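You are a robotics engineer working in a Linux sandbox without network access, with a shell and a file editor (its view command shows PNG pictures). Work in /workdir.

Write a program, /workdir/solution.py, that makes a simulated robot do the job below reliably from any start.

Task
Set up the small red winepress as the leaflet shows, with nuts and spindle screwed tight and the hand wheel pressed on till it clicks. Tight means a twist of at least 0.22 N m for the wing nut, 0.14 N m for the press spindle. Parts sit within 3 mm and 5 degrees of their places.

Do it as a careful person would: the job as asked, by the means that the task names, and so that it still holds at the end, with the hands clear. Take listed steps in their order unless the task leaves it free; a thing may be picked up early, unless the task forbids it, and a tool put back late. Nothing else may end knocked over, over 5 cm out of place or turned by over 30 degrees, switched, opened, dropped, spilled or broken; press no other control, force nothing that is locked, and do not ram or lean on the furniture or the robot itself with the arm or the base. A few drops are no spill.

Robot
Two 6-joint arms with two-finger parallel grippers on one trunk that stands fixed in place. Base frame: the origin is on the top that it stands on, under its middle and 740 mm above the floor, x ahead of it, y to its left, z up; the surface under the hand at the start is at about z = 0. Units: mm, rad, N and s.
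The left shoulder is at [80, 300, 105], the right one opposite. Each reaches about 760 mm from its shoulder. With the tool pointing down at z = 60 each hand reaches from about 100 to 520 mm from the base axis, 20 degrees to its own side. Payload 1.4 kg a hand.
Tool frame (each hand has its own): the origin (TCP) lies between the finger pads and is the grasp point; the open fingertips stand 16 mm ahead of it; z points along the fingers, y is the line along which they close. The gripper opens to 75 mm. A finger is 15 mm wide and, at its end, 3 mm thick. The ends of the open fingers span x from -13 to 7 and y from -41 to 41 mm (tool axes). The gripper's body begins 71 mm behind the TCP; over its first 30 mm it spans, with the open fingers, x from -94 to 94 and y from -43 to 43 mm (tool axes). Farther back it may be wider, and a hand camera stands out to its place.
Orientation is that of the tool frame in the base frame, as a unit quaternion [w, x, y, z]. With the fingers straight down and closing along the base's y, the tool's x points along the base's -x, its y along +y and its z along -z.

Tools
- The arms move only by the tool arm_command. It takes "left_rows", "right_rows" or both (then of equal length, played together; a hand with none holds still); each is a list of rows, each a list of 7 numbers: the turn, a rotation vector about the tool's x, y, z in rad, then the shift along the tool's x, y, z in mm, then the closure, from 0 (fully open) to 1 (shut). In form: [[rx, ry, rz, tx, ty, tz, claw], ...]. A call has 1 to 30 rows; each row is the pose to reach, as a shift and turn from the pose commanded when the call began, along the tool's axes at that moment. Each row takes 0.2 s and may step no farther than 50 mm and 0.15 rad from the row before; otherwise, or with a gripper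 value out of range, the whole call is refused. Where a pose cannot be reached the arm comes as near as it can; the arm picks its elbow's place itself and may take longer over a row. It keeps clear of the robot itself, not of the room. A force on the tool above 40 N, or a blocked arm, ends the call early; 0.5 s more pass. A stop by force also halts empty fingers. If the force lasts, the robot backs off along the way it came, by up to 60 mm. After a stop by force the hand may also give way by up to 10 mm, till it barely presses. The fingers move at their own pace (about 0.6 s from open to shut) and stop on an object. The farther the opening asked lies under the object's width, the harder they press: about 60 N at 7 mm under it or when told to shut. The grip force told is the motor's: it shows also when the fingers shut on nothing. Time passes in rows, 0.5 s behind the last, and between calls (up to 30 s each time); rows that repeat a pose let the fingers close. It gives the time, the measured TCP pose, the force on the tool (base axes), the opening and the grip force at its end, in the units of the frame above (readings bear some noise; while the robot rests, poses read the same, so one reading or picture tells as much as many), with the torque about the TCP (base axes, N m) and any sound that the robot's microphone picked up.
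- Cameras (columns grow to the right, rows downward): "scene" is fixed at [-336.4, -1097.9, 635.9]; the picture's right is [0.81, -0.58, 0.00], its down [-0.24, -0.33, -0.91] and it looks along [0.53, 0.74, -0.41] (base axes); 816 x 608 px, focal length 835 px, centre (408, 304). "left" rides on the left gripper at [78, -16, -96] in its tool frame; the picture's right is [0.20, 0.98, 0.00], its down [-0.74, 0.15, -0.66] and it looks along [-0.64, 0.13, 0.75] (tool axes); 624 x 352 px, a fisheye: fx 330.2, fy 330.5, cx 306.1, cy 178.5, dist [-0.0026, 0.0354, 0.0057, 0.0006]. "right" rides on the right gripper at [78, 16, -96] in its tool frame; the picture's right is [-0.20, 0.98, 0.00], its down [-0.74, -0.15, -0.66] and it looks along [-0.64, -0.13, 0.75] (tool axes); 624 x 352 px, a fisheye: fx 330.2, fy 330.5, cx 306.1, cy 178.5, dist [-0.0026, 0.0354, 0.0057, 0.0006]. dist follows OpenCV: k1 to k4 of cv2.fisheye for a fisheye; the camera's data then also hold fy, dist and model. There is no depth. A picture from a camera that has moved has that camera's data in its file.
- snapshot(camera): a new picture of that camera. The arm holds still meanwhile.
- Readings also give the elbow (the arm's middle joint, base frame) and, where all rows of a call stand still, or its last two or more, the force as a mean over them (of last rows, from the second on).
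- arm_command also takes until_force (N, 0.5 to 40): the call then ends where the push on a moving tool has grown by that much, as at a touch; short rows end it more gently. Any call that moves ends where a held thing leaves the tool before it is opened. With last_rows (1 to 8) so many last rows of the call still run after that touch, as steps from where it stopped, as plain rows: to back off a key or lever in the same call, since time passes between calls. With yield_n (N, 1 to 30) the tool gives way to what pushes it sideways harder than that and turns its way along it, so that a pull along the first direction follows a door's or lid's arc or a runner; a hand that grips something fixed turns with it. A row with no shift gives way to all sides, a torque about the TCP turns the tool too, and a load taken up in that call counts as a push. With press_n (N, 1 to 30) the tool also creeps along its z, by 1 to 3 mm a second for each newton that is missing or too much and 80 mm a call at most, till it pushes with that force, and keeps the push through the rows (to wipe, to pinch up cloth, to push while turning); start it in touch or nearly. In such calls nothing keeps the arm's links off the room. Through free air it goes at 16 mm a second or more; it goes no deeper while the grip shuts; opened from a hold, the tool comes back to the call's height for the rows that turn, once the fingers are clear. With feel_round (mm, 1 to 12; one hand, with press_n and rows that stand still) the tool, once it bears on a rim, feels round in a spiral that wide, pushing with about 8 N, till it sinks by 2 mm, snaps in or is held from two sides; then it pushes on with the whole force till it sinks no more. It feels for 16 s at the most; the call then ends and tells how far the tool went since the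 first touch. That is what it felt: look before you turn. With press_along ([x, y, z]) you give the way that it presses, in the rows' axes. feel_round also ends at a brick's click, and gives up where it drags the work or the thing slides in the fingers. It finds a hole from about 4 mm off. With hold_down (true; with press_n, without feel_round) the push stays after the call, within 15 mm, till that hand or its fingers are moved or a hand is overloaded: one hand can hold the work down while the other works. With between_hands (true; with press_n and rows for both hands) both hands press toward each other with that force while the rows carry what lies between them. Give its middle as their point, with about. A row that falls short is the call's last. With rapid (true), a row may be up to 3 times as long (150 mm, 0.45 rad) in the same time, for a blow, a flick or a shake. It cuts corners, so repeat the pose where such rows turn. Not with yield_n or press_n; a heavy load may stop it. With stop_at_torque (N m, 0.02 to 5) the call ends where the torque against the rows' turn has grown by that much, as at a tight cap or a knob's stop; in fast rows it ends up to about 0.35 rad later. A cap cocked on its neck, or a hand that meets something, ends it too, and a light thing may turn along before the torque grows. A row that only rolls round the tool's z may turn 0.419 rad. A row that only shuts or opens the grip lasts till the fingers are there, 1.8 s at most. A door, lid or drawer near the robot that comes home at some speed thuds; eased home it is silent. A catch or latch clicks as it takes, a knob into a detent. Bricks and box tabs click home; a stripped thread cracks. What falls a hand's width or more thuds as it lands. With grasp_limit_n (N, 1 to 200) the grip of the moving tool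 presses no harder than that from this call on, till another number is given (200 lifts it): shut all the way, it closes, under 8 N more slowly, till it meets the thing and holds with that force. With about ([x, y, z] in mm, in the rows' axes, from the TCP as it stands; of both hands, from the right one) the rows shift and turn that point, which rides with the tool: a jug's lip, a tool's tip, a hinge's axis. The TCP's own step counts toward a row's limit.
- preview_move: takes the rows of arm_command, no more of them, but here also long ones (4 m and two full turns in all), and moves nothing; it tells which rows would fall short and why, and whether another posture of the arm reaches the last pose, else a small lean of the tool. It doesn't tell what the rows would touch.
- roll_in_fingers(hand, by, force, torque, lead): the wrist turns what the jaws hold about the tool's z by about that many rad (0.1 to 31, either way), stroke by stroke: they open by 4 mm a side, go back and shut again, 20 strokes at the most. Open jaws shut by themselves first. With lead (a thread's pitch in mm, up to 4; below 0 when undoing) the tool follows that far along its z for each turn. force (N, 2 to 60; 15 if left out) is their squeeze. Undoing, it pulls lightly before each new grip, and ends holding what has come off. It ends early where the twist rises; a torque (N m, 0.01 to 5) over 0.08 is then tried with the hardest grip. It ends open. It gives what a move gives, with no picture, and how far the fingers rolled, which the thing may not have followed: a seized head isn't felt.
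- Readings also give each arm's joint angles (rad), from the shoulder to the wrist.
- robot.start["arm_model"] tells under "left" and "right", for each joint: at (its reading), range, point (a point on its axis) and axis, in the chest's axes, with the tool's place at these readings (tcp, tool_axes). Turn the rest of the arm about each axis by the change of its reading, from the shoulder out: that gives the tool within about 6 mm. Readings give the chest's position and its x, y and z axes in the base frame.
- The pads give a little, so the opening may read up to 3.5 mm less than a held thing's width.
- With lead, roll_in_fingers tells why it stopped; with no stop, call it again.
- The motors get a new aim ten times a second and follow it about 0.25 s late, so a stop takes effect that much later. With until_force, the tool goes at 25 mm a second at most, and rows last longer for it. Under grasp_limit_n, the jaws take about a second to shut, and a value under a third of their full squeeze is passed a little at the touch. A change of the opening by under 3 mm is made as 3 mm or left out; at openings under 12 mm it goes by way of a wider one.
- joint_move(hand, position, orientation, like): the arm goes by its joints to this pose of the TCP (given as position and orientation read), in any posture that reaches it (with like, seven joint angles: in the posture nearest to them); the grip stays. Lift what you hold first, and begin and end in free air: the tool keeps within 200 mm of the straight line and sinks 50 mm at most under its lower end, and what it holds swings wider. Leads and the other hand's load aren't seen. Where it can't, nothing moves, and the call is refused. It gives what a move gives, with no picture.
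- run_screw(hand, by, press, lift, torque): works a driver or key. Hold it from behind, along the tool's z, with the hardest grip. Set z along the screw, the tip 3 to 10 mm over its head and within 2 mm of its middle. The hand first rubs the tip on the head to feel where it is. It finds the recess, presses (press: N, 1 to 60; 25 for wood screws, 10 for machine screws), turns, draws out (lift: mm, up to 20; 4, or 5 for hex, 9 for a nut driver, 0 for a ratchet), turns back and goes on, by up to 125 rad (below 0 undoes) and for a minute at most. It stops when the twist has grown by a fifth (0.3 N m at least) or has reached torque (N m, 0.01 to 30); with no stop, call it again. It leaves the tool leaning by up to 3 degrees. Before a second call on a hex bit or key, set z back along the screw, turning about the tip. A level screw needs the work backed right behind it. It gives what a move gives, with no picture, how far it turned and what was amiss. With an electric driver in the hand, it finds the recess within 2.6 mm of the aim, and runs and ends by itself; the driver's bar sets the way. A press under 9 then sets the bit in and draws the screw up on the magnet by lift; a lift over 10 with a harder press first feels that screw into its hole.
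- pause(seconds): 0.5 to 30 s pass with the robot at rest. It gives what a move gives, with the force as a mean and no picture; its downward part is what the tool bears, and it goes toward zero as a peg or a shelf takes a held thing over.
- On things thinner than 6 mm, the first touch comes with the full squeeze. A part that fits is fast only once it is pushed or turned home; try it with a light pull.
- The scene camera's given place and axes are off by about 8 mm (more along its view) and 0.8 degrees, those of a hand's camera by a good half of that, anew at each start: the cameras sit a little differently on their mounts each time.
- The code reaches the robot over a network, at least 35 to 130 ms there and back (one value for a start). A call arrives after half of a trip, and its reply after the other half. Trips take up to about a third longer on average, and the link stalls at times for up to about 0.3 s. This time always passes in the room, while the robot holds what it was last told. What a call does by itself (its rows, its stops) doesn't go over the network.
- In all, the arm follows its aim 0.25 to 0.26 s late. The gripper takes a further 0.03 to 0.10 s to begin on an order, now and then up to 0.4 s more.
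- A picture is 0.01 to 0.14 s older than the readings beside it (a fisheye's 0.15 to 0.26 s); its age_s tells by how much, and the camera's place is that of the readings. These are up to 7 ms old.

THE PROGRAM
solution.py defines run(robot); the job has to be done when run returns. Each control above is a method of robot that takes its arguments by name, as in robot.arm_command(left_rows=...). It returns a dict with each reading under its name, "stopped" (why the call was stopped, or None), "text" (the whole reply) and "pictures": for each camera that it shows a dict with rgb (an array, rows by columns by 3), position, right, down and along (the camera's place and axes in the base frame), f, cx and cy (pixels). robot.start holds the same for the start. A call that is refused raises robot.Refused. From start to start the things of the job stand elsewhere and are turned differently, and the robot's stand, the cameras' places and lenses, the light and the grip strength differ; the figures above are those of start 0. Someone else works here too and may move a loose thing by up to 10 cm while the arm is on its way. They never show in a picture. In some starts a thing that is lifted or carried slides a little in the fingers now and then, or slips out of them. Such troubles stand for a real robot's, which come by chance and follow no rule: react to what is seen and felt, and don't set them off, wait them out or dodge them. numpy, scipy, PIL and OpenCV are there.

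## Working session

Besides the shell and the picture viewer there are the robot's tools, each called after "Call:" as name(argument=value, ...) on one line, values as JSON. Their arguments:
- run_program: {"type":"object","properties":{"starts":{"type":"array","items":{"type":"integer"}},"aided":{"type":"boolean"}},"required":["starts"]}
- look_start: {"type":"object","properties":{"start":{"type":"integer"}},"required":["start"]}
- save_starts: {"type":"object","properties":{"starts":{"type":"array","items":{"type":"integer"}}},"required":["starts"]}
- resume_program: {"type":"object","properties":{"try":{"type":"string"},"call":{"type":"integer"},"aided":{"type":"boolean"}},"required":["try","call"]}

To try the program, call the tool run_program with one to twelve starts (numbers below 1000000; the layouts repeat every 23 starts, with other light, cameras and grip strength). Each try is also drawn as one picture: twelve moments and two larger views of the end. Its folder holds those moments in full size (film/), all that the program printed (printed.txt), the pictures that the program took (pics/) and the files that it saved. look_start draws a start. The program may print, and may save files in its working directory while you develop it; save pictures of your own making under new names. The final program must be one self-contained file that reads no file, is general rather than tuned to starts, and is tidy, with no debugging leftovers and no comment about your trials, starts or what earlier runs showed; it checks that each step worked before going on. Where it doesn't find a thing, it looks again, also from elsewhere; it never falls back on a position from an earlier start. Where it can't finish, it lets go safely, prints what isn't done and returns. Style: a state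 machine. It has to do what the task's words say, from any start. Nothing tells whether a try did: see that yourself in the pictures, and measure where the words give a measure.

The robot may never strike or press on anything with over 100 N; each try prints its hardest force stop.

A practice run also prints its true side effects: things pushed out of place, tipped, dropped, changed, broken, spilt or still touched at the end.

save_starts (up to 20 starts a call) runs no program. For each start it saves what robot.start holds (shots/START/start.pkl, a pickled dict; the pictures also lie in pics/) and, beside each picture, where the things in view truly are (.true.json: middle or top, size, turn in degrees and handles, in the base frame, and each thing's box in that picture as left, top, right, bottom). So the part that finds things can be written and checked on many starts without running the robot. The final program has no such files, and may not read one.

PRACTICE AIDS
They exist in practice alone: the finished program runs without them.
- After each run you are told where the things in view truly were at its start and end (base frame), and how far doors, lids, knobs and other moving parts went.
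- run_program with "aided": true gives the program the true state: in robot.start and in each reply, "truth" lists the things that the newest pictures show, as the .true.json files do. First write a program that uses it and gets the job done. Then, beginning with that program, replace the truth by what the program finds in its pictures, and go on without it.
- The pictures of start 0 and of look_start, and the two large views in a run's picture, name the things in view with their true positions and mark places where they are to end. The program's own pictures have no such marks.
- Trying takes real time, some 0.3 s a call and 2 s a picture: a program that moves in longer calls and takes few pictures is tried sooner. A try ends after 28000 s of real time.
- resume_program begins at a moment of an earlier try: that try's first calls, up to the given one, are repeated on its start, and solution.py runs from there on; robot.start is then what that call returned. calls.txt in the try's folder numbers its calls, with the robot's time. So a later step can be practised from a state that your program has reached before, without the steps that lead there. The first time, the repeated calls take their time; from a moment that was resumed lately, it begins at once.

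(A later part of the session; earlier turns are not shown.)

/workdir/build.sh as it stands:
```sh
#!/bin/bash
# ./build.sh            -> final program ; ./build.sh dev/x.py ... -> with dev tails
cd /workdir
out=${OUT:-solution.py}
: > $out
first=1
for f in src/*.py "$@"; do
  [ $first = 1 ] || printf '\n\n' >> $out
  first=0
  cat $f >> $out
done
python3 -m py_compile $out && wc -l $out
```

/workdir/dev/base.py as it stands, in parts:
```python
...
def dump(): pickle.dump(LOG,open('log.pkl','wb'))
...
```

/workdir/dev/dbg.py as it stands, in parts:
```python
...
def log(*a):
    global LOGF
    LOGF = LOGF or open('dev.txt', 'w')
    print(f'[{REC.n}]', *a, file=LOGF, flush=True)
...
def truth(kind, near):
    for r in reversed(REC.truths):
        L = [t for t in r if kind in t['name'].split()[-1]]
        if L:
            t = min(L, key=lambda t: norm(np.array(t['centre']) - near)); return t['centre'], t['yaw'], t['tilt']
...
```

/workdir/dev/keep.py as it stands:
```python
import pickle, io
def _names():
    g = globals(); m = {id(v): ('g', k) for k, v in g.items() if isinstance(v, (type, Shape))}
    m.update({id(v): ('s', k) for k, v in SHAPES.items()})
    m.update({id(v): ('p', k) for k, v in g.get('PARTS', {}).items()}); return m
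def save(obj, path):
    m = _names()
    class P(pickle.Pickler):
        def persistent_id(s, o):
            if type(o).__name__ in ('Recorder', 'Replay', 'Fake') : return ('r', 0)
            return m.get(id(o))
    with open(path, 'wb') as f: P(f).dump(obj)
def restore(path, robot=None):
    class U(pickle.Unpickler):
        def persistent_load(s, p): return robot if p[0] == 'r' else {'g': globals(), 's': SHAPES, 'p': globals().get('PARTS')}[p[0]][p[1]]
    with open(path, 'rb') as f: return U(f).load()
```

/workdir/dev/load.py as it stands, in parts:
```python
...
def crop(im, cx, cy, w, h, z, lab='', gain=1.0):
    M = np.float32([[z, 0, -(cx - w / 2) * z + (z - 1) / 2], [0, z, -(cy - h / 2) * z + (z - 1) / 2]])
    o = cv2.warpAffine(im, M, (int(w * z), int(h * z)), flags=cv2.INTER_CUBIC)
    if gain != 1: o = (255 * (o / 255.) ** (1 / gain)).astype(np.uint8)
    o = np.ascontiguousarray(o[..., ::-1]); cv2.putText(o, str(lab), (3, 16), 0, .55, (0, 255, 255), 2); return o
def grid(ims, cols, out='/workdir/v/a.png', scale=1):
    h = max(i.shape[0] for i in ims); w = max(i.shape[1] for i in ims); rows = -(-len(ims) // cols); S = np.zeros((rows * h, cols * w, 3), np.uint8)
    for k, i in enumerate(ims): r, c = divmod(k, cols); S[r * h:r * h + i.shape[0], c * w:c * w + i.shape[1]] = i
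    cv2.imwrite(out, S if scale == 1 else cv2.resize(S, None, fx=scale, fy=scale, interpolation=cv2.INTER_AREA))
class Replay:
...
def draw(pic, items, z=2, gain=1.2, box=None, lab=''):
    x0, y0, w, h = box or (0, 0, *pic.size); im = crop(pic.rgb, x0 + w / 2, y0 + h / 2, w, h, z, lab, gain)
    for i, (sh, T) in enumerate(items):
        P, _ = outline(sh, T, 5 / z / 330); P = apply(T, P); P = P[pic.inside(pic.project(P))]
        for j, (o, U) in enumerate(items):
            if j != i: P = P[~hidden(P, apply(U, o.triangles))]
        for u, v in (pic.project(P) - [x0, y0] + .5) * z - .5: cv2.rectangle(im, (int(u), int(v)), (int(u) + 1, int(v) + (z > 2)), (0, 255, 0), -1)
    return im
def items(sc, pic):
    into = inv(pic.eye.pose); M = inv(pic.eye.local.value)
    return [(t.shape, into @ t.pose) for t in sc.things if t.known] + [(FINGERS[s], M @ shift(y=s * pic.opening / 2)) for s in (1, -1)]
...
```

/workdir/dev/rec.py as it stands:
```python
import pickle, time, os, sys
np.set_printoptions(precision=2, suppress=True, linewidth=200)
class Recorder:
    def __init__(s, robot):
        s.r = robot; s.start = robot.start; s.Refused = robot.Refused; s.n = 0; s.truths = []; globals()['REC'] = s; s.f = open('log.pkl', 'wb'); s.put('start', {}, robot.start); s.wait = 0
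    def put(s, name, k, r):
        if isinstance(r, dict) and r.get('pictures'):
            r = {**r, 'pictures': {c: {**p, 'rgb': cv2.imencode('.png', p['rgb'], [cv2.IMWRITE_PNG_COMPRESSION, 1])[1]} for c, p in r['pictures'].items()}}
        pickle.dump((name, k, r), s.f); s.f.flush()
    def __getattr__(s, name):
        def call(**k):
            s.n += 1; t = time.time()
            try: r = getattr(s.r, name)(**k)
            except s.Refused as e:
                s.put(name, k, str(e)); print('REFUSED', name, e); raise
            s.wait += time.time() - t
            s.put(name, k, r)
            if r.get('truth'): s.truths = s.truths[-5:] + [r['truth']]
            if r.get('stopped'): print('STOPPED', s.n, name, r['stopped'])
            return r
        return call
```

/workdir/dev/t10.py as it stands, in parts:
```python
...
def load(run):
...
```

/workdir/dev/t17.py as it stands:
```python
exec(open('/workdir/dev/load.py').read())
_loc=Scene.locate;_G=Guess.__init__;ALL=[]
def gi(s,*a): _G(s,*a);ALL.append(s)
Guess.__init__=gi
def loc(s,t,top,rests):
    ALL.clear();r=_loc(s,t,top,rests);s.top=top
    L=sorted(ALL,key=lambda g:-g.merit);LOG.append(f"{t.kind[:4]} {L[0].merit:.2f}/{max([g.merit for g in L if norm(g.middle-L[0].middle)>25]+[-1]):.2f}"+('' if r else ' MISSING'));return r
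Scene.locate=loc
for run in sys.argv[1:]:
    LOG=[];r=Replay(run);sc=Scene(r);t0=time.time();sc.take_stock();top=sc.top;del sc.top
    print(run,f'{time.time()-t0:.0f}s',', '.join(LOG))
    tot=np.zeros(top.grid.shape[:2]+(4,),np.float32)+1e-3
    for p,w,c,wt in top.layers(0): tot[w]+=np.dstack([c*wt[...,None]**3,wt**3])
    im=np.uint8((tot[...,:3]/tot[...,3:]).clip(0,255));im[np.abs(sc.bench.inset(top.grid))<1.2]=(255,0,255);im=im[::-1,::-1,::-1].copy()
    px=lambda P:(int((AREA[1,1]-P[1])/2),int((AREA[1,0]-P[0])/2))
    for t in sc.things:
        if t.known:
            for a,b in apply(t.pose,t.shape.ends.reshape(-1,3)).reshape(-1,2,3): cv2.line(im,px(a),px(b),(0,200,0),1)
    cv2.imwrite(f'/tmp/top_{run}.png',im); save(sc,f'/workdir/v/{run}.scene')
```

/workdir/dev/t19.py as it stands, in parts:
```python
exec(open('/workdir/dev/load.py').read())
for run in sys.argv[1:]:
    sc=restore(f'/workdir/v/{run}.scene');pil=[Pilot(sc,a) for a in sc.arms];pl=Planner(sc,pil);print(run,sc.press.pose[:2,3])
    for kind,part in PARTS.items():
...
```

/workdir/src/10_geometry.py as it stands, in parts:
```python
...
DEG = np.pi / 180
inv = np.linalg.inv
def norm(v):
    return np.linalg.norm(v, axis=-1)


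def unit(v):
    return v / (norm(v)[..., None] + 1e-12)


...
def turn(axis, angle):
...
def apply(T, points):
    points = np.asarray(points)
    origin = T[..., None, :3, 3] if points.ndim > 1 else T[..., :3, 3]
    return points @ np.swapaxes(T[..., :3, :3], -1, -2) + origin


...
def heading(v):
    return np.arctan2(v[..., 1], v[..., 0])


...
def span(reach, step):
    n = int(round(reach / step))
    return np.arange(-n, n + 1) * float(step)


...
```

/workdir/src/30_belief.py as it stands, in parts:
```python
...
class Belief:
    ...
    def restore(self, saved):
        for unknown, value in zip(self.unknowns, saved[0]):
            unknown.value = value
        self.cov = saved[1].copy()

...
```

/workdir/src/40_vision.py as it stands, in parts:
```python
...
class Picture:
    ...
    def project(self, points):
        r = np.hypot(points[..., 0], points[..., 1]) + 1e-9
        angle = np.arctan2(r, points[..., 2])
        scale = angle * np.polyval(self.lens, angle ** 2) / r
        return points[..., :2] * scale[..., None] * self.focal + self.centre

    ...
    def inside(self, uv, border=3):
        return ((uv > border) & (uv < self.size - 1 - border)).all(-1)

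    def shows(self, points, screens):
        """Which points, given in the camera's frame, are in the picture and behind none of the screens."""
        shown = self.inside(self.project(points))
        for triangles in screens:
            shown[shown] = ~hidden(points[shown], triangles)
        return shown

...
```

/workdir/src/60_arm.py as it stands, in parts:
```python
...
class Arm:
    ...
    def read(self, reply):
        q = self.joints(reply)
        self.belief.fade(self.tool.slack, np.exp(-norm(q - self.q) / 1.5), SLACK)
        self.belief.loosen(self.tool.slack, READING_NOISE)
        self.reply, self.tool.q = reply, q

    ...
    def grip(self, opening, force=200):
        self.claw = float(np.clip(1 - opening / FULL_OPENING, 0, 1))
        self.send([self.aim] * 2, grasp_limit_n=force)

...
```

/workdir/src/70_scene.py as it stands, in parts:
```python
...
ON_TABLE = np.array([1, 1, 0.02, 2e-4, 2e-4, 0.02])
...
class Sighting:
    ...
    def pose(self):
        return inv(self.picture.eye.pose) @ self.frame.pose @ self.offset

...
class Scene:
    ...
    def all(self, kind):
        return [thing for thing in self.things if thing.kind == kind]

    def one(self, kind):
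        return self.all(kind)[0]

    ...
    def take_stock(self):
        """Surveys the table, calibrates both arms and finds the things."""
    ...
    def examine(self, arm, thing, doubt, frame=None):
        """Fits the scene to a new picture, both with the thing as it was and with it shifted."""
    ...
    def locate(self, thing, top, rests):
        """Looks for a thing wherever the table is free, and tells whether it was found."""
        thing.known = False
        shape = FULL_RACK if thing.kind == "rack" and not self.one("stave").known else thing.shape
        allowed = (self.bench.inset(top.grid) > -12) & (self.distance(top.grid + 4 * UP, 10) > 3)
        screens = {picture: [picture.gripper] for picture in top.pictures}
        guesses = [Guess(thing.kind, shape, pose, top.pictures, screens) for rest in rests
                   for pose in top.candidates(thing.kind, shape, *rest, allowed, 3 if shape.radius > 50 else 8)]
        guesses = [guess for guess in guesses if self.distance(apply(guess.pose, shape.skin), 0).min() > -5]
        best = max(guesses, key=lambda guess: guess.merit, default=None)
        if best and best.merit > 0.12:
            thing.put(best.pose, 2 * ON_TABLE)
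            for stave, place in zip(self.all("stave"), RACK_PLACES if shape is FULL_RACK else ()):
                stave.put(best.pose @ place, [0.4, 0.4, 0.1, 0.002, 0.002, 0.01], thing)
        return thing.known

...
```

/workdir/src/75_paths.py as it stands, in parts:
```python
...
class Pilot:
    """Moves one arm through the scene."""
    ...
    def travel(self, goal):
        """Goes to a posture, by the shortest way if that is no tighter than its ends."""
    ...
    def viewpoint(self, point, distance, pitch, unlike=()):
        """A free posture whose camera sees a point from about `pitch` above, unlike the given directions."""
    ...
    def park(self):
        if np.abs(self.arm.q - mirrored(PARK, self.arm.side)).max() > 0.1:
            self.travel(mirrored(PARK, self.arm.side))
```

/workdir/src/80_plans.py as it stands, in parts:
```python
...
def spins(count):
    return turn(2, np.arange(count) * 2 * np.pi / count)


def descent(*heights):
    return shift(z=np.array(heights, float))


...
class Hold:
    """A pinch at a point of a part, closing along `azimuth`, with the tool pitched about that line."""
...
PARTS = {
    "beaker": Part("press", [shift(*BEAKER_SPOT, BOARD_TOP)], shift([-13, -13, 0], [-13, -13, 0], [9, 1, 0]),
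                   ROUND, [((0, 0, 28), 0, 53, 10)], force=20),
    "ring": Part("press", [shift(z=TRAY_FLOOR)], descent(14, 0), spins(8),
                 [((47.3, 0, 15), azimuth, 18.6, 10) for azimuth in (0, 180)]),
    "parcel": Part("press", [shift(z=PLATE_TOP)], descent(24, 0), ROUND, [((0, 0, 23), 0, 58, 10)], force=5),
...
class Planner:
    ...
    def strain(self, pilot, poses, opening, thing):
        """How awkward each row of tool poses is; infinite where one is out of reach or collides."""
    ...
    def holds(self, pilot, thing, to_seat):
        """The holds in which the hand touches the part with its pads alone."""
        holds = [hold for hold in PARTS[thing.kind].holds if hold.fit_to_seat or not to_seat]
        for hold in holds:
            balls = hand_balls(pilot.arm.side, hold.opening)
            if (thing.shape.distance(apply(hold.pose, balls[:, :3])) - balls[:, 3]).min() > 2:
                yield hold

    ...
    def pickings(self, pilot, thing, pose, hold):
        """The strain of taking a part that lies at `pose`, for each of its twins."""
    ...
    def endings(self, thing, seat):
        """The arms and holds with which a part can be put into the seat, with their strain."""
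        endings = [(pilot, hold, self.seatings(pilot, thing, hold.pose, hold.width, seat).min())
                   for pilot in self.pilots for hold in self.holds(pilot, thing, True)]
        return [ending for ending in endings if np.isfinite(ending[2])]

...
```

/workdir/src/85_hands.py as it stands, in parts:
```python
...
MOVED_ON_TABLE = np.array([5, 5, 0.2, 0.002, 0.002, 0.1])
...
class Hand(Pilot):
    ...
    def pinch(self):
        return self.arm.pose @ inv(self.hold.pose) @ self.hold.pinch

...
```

View /workdir/v/a.png

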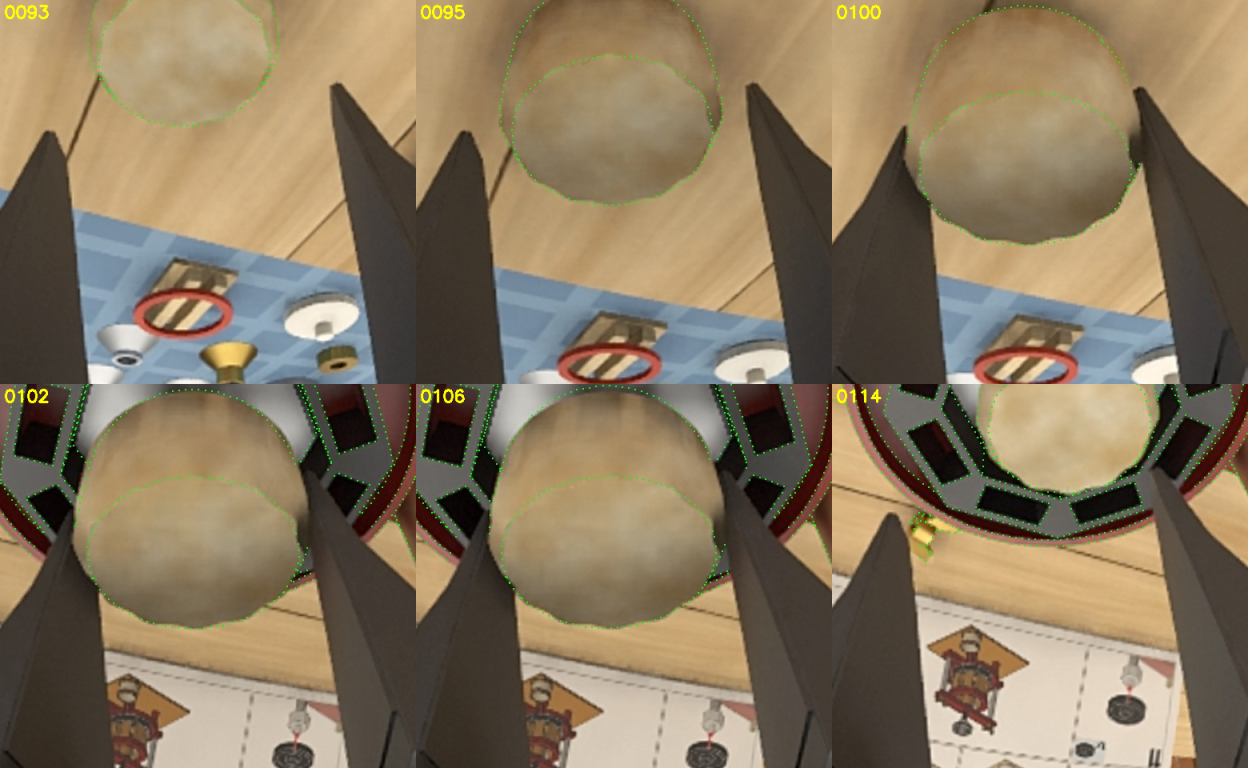

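```bash
cd /workdir && export OMP_NUM_THREADS=1 OPENBLAS_NUM_THREADS=1 && cat > dev/t20.py <<'E'
exec(open('/workdir/dev/load.py').read())
kind=sys.argv[1]
for run in sys.argv[2:]:
    sc=restore(f'/workdir/v/{run}.scene');pil=[Pilot(sc,a) for a in sc.arms];pl=Planner(sc,pil)
    for k,part in PARTS.items():
        if k==kind: break
        for t,seat in zip(sc.all(k),part.seats):
            b=sc.one(part.base);t.put(b.pose@seat,ON_TABLE,b);t.seated=True
    for t,seat in zip(sc.all(kind),part.seats):
        print(run,t.middle,'axis',t.pose[:3,2],'x',t.pose[:3,0])
        print(' end',[f'{p.arm.hand[0]}{h.pitch/DEG:.0f}@{h.pinch[0,3]:.0f}:{c:.1f}' for p,h,c in pl.endings(t,seat)])
        print(' pick',[f'{p.arm.hand[0]}{h.pitch/DEG:.0f}@{h.pinch[0,3]:.0f},{h.pinch[2,3]:.0f}:{pl.pickings(p,t,t.pose,h).min():.1f}' for p in pil for h in pl.holds(p,t,False) if np.isfinite(pl.pickings(p,t,t.pose,h).min())])
E
python3 dev/t20.py spindle 008_start10 008_start13; python3 dev/t20.py yoke 008_start13;  python3 dev/t20.py nut 008_start14; python3 dev/t20.py hoop 008_start13 | cut -c1-400
```

```text
008_start10 [ 579.55 -279.89   11.49] axis [-0.99 -0.06  0.12] x [ 0.11 -0.86  0.5 ]
 end ['l55@0:0.5', 'l60@0:0.4', 'l65@0:0.5', 'l70@0:0.8', 'r30@0:2.8', 'r35@0:1.0', 'r40@0:0.7', 'r45@0:0.5', 'r50@0:0.5', 'r55@0:0.4', 'r60@0:0.4', 'r65@0:0.5', 'r70@0:0.5']
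 pick []
008_start13 [387.76 -98.3   11.5 ] axis [ 0.99 -0.06  0.12] x [-0.01  0.87  0.5 ]
 end ['l30@0:1.4', 'l35@0:0.9', 'l40@0:0.7', 'l45@0:0.6', 'l50@0:0.5', 'l55@0:0.5', 'l60@0:0.4', 'l65@0:0.5', 'l70@0:0.6']
 pick []
008_start13 [140.66 426.04   7.  ] axis [-0.  0.  1.] x [0.14 0.99 0.  ]
 end ['r60@0:1.1', 'r65@0:0.9', 'r70@0:0.9', 'r55@-30:0.6', 'r60@-30:0.5', 'r65@-30:0.5', 'r70@-30:0.5']
 pick ['l-40@0,9:2.0', 'l-35@0,9:1.4', 'l-30@0,9:1.2', 'l-25@0,9:1.0', 'l-20@0,9:0.8', 'l-15@0,9:0.7', 'l-10@0,9:0.5', 'l-5@0,9:0.5', 'l0@0,9:0.6', 'l5@0,9:0.8', 'l10@0,9:1.0', 'l15@0,9:1.2', 'l20@0,9:1.4', 'l25@0,9:1.8', 'l30@0,9:2.2', 'l35@0,9:3.6', 'l-35@-30,9:1.4', 'l-30@-30,9:1.1', 'l-25@-30,9:1.0', 'l-20@-30,9:0.8', 'l-15@-30,9:0.7', 'l-10@-30,9:0.7', 'l-5@-30,9:0.8', 'l0@-30,9:1.1', 'l5@-30,9:1.6', 'l10@-30,9:2.1', 'l-40@30,9:2.2', 'l-35@30,9:1.5', 'l-30@30,9:1.2', 'l-25@30,9:1.0', 'l-20@30,9:0.8', 'l-15@30,9:0.7', 'l-10@30,9:0.5', 'l-5@30,9:0.5', 'l0@30,9:0.4', 'l5@30,9:0.4', 'l10@30,9:0.5', 'l15@30,9:0.7', 'l20@30,9:0.9', 'l25@30,9:1.1', 'l30@30,9:1.4', 'l35@30,9:1.7', 'l40@30,9:2.1']
008_start14 [599.01 -61.04   8.3 ] axis [-0.33  0.94 -0.  ] x [-0.94 -0.33 -0.  ]
 end ['l20@0:2.3', 'l25@0:1.1', 'l30@0:0.8', 'l35@0:0.7', 'l40@0:0.6', 'l45@0:0.6', 'l50@0:0.5', 'l55@0:0.5', 'l60@0:0.5', 'l65@0:0.7', 'l70@0:1.3', 'r55@0:0.7', 'r60@0:0.5', 'r65@0:0.5', 'r70@0:0.5']
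 pick []
008_start14 [663.89 -32.28   8.3 ] axis [ 0.97 -0.23  0.  ] x [ 0.23  0.97 -0.  ]
 end ['l20@0:2.2', 'l25@0:1.2', 'l30@0:0.9', 'l35@0:0.8', 'l40@0:0.7', 'l45@0:0.6', 'l50@0:0.6', 'l55@0:0.6', 'l60@0:0.5', 'l65@0:0.6', 'l70@0:1.0']
 pick []
008_start13 [635.13 711.3    8.5 ] axis [0. 0. 1.] x [ 0.94  0.34 -0.  ]
 end ['l-25@50:2.8', 'l-20@50:2.7', 'l-15@50:2.7', 'l-10@50:2.8', 'l-5@50:2.5', 'l0@50:3.6', 'l5@50:2.2', 'l10@50:1.8', 'l15@50:1.8', 'l20@50:1.8', 'l25@50:1.8', 'l30@50:1.8', 'l35@50:1.8', 'l40@50:1.8', 'l45@50:1.8', 'l50@50:1.8', 'l55@50:1.9', 'l60@50:1.9', 'l65@50:1.9', 'l-25@50:1.9', 'l-20@50:2.1', 'l-15@50:2.4', 'l-10@50:3.9', 'l0@50:3.5', 'l5@50:2.2', 'l10@50:1.9', 'l15@50:1.8', 'l20@50:1.8'
 pick []
```

```bash
cd /workdir && export OMP_NUM_THREADS=1 OPENBLAS_NUM_THREADS=1 && (python3 dev/t17.py 008_start1 008_start13 008_start14 > /tmp/a.txt 2>&1 & python3 dev/t17.py 008_start10 008_start21 008_start40 > /tmp/b.txt 2>&1; wait; cat /tmp/a.txt /tmp/b.txt); grep -n "taken" runs/009_start*/dev.txt | cut -c1-120; cat > dev/t21.py <<'E'
exec(open('/workdir/dev/load.py').read())
kind='yoke'
for run in sys.argv[1:]:
    sc=restore(f'/workdir/v/{run}.scene');pil=[Pilot(sc,a) for a in sc.arms];pl=Planner(sc,pil)
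    for k,part in PARTS.items():
        if k==kind: break
        for t,seat in zip(sc.all(k),part.seats):
            b=sc.one(part.base);t.put(b.pose@seat,ON_TABLE,b);t.seated=True
    t=sc.one(kind);seat=sc.press.pose@PARTS[kind].seats[0]
    print(run,sc.press.pose[:3,3],heading(sc.press.pose[:,0])/DEG)
    for p in pil:
      for depth in (11,4):
        for tilt in (0,4,8,12):
            res=[]
            for x in (-70,-50,-30,0,30,50,70):
                for pitch in span(45,5):
                    h=Hold((x,0,9),90,27.8,depth,pitch*DEG,True)
                    poses=np.array([seat@descent(30,16)@turn(0,s*tilt*DEG)@tw@h.pose for s in (1,-1) for tw in spins(2)])
                    c=pl.strain(p,poses,36,t).min()
                    if np.isfinite(c): res.append((c,x,pitch))
            print(' ',p.arm.hand,depth,tilt,len(res),[f'{x}/{pi:.0f}:{c:.1f}' for c,x,pi in sorted(res)[:9]])
E
python3 dev/t21.py 008_start13 008_start1
```

```text
008_start1 24s pres 0.53/0.06, ring 0.56/-0.05, hoop 0.79/0.37, yoke 0.69/-1.00, rack 0.56/0.38, bloc 0.62/0.21, plun 0.60/0.03, whee 0.60/0.11, beak 0.53/0.17, parc 0.41/0.14, spin 0.30/0.11, nut 0.47/0.36, nut 0.36/0.05
008_start13 23s pres 0.58/0.05, ring 0.50/-0.05, hoop 0.59/0.35, yoke 0.71/-1.00, rack 0.39/0.30, bloc 0.68/0.31, plun 0.63/0.08, whee 0.60/0.09, beak 0.67/0.19, parc 0.38/0.15, spin 0.29/0.13, nut 0.38/0.34, nut 0.34/0.14
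008_start14 23s pres 0.60/0.06, ring 0.57/-0.05, hoop 0.79/0.36, yoke 0.72/-1.00, rack 0.56/0.40, bloc 0.71/0.33, plun 0.70/0.10, whee 0.70/0.11, beak 0.43/0.20, parc 0.51/0.19, spin 0.26/0.12, nut 0.43/0.30, nut 0.30/0.07
008_start10 23s pres 0.46/0.06, ring 0.59/-0.02, hoop 0.81/0.28, yoke 0.70/0.50, rack 0.42/0.26, bloc 0.70/0.26, plun 0.59/0.08, whee 0.70/0.15, beak 0.45/0.23, parc 0.43/0.13, spin 0.23/0.18, nut 0.40/0.16, nut 0.16/0.16
008_start21 23s pres 0.46/0.06, ring 0.60/-0.03, hoop 0.75/0.32, yoke 0.64/-1.00, rack 0.54/0.38, bloc 0.58/0.22, plun 0.51/0.09, whee 0.60/0.12, beak 0.44/0.24, parc 0.42/0.12, spin 0.10/0.10 MISSING, nut 0.53/0.48, nut 0.48/0.15
008_start40 22s pres 0.54/-0.02, ring 0.64/-0.06, hoop 0.72/-1.00, yoke 0.47/-1.00, rack 0.46/0.32, bloc 0.57/0.20, plun 0.73/0.11, whee 0.63/0.12, beak 0.50/0.22, parc 0.35/0.15, spin 0.24/0.13, nut 0.49/0.35, nut 0.35/0.13
runs/009_start1/dev.txt:4:[55] taken 52.9 16.8 [0.53]
runs/009_start1/dev.txt:14:[76] taken 18.3 58.9 [1.22]
runs/009_start1/dev.txt:28:[103] taken 57.5 4.7 [0.34]
runs/009_start1/dev.txt:43:[128] taken 25.3 58.6 [0.19]
runs/009_start1/dev.txt:60:[155] taken 11.1 59.5 [0.1]
runs/009_start1/dev.txt:77:[178] taken 11.1 59.6 [0.04]
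runs/009_start21/dev.txt:4:[55] taken 27.7 54.9 [1.]
runs/009_start40/dev.txt:4:[55] taken 50.7 19.9 [0.32]
runs/009_start40/dev.txt:14:[74] taken 18.4 51.3 [1.36]
runs/009_start40/dev.txt:28:[99] taken 57.5 7.0 [0.43]
runs/009_start40/dev.txt:43:[123] taken 11.1 51.1 [0.07]
runs/009_start40/dev.txt:58:[150] taken 11.1 51.1 [-0.01]
runs/009_start40/dev.txt:74:[177] taken 11.1 51.3 [0.13]
008_start13 [345.47 243.9    0.02] 0.4421844776776661
  left 11 0 13 ['-70/-45:1.1', '-70/-40:1.2', '-70/-35:1.4', '70/40:1.6', '-70/-30:1.7', '70/45:1.7', '70/35:1.9', '-70/-25:2.4', '-50/-40:2.4']
  left 11 4 37 ['-70/-45:0.8', '-70/-40:0.9', '-70/-35:0.9', '70/40:0.9', '-70/-30:1.0', '70/35:1.0', '-70/-25:1.1', '70/30:1.1', '-50/-35:1.1']
  left 11 8 85 ['-70/-45:0.7', '-70/-40:0.7', '70/40:0.7', '-70/-35:0.8', '-50/-30:0.8', '70/35:0.8', '-70/-30:0.8', '50/30:0.8', '-50/-25:0.8']
  left 11 12 111 ['-50/-30:0.6', '50/30:0.6', '-50/-25:0.6', '50/35:0.6', '50/25:0.6', '-50/-20:0.6', '70/40:0.6', '-70/-45:0.6', '-70/-40:0.7']
  left 4 0 19 ['-70/-45:1.0', '-70/-40:1.1', '-70/-35:1.1', '70/40:1.2', '-70/-30:1.3', '70/45:1.4', '70/35:1.4', '-50/-35:1.6', '-70/-25:1.6']
  left 4 4 44 ['-70/-45:0.8', '-70/-40:0.8', '-70/-35:0.9', '70/40:0.9', '-70/-30:0.9', '70/35:0.9', '-50/-30:0.9', '-50/-35:1.0', '-70/-25:1.0']
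  left 4 8 97 ['-50/-30:0.7', '-70/-45:0.7', '-70/-40:0.7', '-50/-25:0.7', '70/40:0.7', '50/30:0.7', '-70/-35:0.7', '-70/-30:0.8', '-50/-35:0.8']
  left 4 12 114 ['-50/-30:0.6', '50/30:0.6', '-50/-25:0.6', '50/25:0.6', '-50/-20:0.6', '50/35:0.6', '-50/-35:0.6', '30/30:0.7', '50/20:0.7']
  right 11 0 0 []
  right 11 4 1 ['-70/45:0.9']
  right 11 8 1 ['-70/45:0.6']
  right 11 12 3 ['-50/45:0.6', '-70/45:0.6', '-70/40:1.0']
  right 4 0 0 []
  right 4 4 1 ['-70/45:0.9']
  right 4 8 1 ['-70/45:0.7']
  right 4 12 3 ['-70/45:0.6', '-50/45:0.6', '-70/40:1.1']
008_start1 [339.7  235.19   0.02] -1.1404030200613113
  left 11 0 11 ['-70/-45:1.2', '-70/-40:1.3', '-70/-35:1.5', '70/40:1.7', '70/45:1.8', '-70/-30:1.8', '70/35:2.3', '-50/-40:2.6', '-70/-25:2.8']
  left 11 4 34 ['-70/-45:0.9', '-70/-40:0.9', '-70/-35:0.9', '70/40:1.0', '-70/-30:1.0', '70/35:1.1', '-50/-35:1.2', '-70/-25:1.2', '-50/-30:1.2']
  left 11 8 70 ['-70/-45:0.7', '-70/-40:0.7', '70/40:0.8', '-70/-35:0.8', '-50/-30:0.8', '70/35:0.8', '-70/-30:0.8', '-50/-35:0.8', '-50/-25:0.8']
  left 11 12 111 ['-50/-30:0.6', '50/30:0.6', '-50/-25:0.6', '50/35:0.6', '-70/-45:0.6', '50/25:0.6', '70/40:0.7', '-70/-40:0.7', '-50/-20:0.7']
  left 4 0 18 ['-70/-45:1.0', '-70/-40:1.1', '-70/-35:1.2', '70/40:1.3', '-70/-30:1.4', '70/45:1.4', '70/35:1.5', '-50/-35:1.7', '-50/-40:1.7']
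  left 4 4 39 ['-70/-45:0.8', '-70/-40:0.8', '-70/-35:0.9', '70/40:0.9', '-70/-30:0.9', '70/35:1.0', '-50/-30:1.0', '-50/-35:1.0', '-70/-25:1.0']
  left 4 8 96 ['-50/-30:0.7', '-70/-45:0.7', '-70/-40:0.7', '-70/-35:0.7', '70/40:0.7', '-50/-25:0.7', '50/30:0.8', '-70/-30:0.8', '-50/-35:0.8']
  left 4 12 114 ['-50/-30:0.6', '-50/-25:0.6', '50/30:0.6', '50/25:0.6', '-50/-20:0.6', '-50/-35:0.6', '50/35:0.7', '-70/-40:0.7', '30/30:0.7']
  right 11 0 1 ['-70/45:0.7']
  right 11 4 2 ['-70/45:0.6', '-50/45:0.8']
  right 11 8 3 ['-50/45:0.5', '-70/45:0.6', '-70/40:0.8']
  right 11 12 5 ['-50/45:0.5', '-70/45:0.6', '-70/40:0.6', '-30/45:0.7', '-50/40:1.5']
  right 4 0 1 ['-70/45:0.7']
  right 4 4 2 ['-70/45:0.6', '-50/45:0.9']
  right 4 8 3 ['-50/45:0.6', '-70/45:0.6', '-70/40:0.8']
  right 4 12 5 ['-50/45:0.5', '-70/45:0.6', '-70/40:0.7', '-30/45:0.8', '-50/40:1.8']
```

```bash
cd /workdir && export OMP_NUM_THREADS=1 OPENBLAS_NUM_THREADS=1 && cat > dev/t22.py <<'E'
exec(open('/workdir/dev/load.py').read())
ims=[]
_loc=Scene.locate
def loc(s,t,top,rests): s.top=top;return _loc(s,t,top,rests)
Scene.locate=loc
for run in sys.argv[1:]:
    r=Replay(run);sc=Scene(r);sc.take_stock();t=sc.one('spindle');top=sc.top;del sc.top
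    tr=[v for k,v in r.truth.items() if 'spindle' in k[0]];print(run,t.known and t.middle,tr[:1],sc.one('block').middle)
    m=t.middle if t.known else np.array(tr[0]['centre'])-[5,5,0]
    L=[]
    for p in top.pictures:
        c=apply(inv(p.eye.pose),m);uv=p.project(c)
        if p.inside(uv,30) and p.shows(c[None],[p.gripper])[0]: L.append((norm(c),uv,p))
    for d,uv,p in sorted(L,key=lambda x:x[0])[:2]:
        ims.append(crop(p.rgb,*uv,100,100,4,f'{run} {d:.0f}',1.3))
        if t.known: ims.append(draw(p,[(t.shape,inv(p.eye.pose)@t.pose)],4,1.3,(uv[0]-50,uv[1]-50,100,100)))
grid(ims,4)
E
python3 dev/t22.py 008_start13 008_start21 008_start40
```

```text
008_start13 [387.5  -99.52  11.49] [] [388.31 -57.16  16.99]
008_start21 False [] [ 384.25 -461.2    17.  ]Traceback (most recent call last):
  File "/workdir/dev/t22.py", line 9, in <module>
    m=t.middle if t.known else np.array(tr[0]['centre'])-[5,5,0]
                                        ~~^^^
IndexError: list index out of range
```

View /workdir/v/a.png

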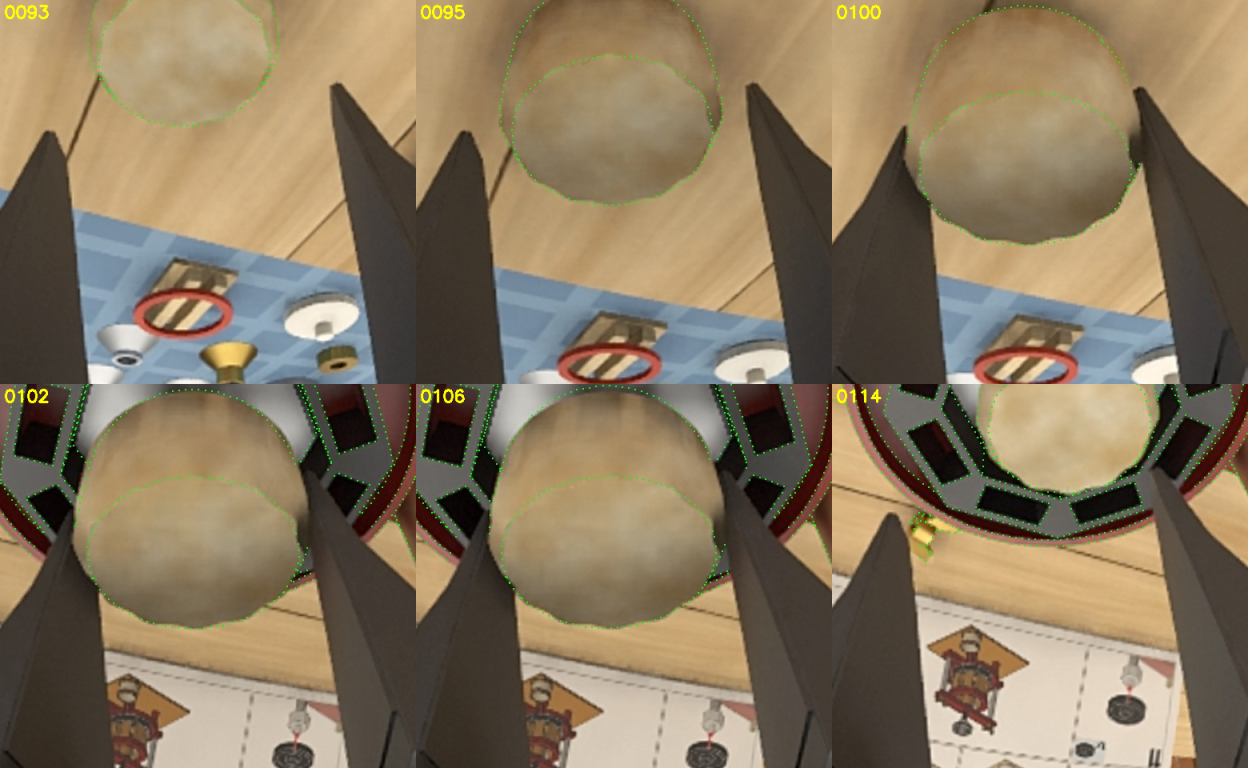

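```bash
cd /workdir && export OMP_NUM_THREADS=1 OPENBLAS_NUM_THREADS=1 && python3 dev/t22.py 008_start13 008_start1 008_start40 && cp v/a.png v/b.png
```

```text
008_start13 [387.5  -99.52  11.49] [] [388.31 -57.16  16.99]
008_start1 [448.    55.56  11.5 ] [] [373.96 -66.46  17.01]
008_start40 [ 333.31 -309.3    11.5 ] [{'name': 'press spindle', 'centre': [345.0, -300.0, 12.0], 'size': [30.0, 26.0, 78.0], 'yaw': -115.0, 'tilt': 83, 'foot_top_z': [-6.0, 29.0]}] [ 383.78 -417.41   17.  ]
```

View /workdir/v/b.png

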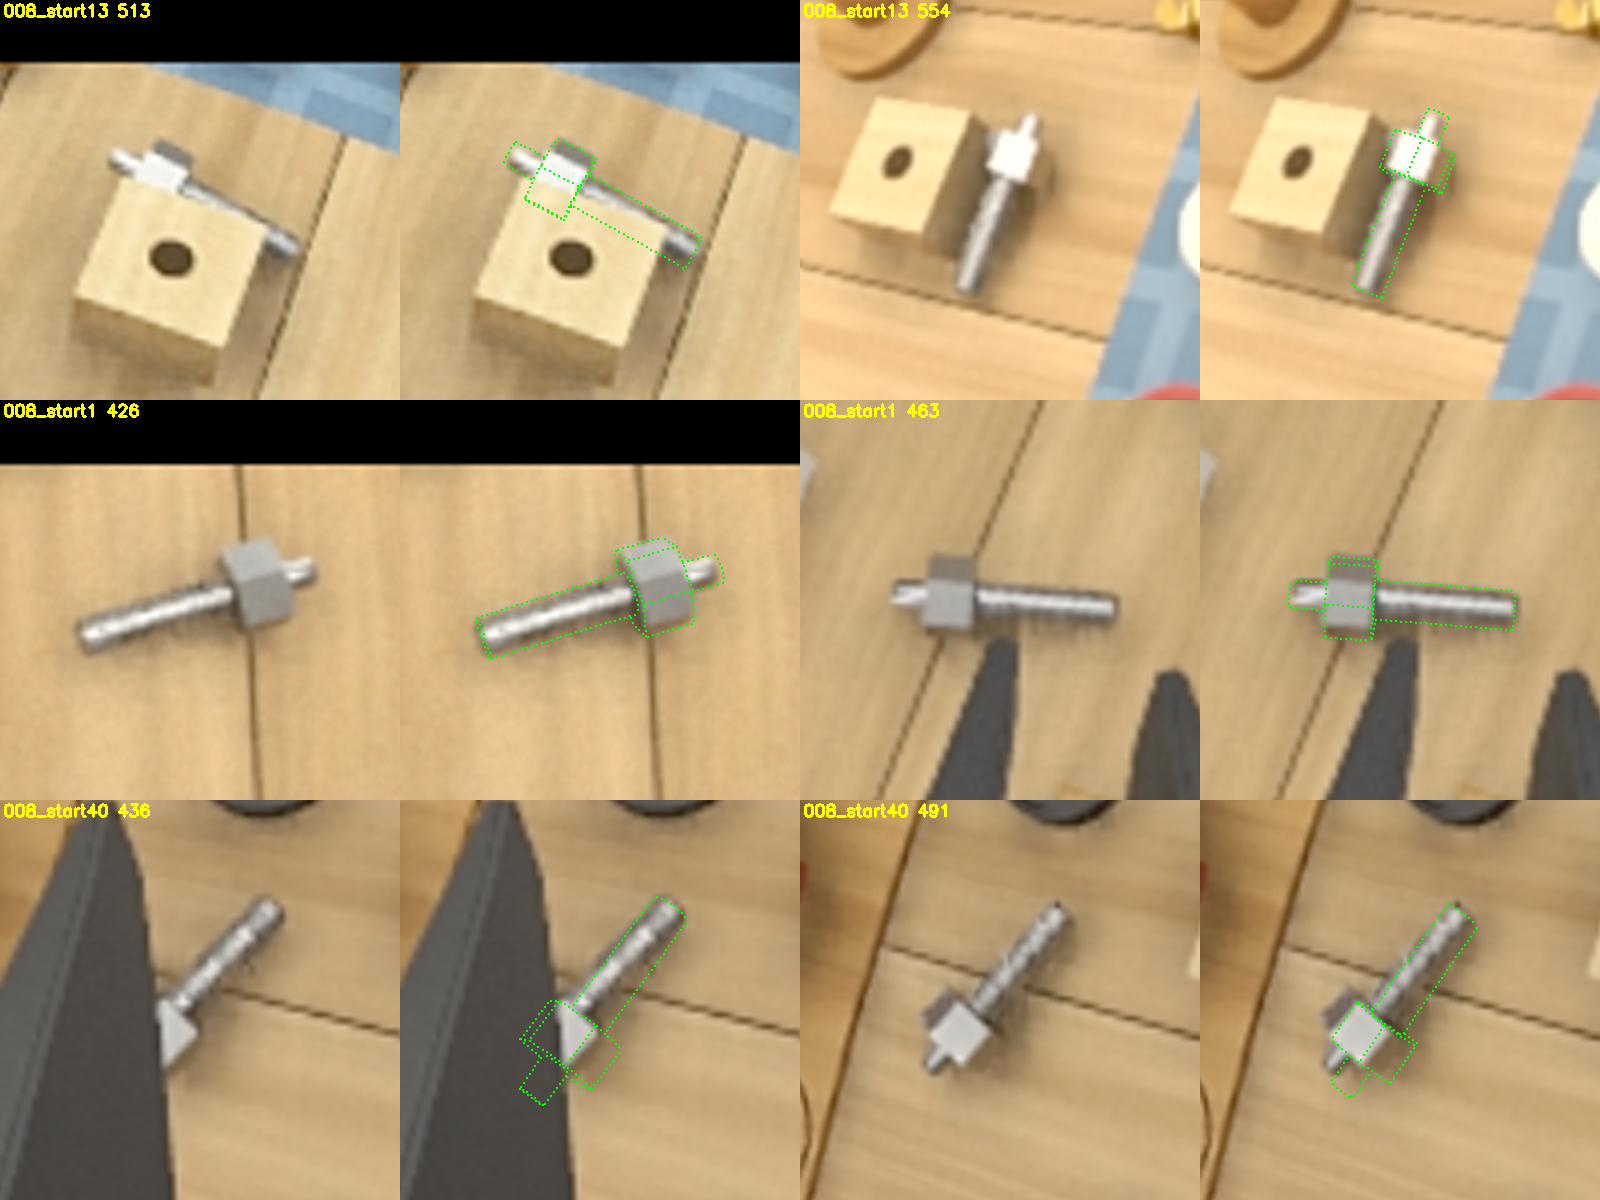

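```bash
cd /workdir && cat > dev/e10.py <<'E'
def run(robot):
    robot = Recorder(robot); sc = Scene(robot)
    _loc = Scene.locate
    sc.take_stock(); hands = [Hand(sc, a) for a in sc.arms]
    save((sc, hands), f'ck{robot.n}.pkl'); out = []
    for kind in ('spindle', 'nut', 'wheel'):
        t = sc.all(kind)[-1]
        if not t.known: print('missing', kind); continue
        h = min(hands, key=lambda h: norm(t.middle - [60, 300 * h.arm.side, 0])); [o for o in hands if o is not h][0].park(); h.arm.grip(75); seen = []
        for pitch in ((75, 55, 55) if kind == 'spindle' else (65,)):
            q = h.viewpoint(t.middle, 190, pitch, seen)
            if q is None: print('no view', kind, pitch); continue
            h.travel(q); seen.append(unit(t.middle - h.arm.eye.pose[:3, 3])); s = sc.examine(h.arm, t, MOVED_ON_TABLE)
            out.append((kind, LAST.rgb, LAST.focal, LAST.centre, LAST.lens, h.arm.eye.pose, t.pose, h.arm.eye.local.value, h.arm.wood.copy())); log(kind, s, t.middle, truth(kind, t.middle))
    pickle.dump(out, open('close.pkl', 'wb'))
E
sed -i 's/if best and best.merit > 0.12:/if best and best.merit > 0.05:/' src/70_scene.py && ./build.sh dev/rec.py dev/keep.py dev/dbg.py dev/e10.py
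```

```text
1839 solution.py
```

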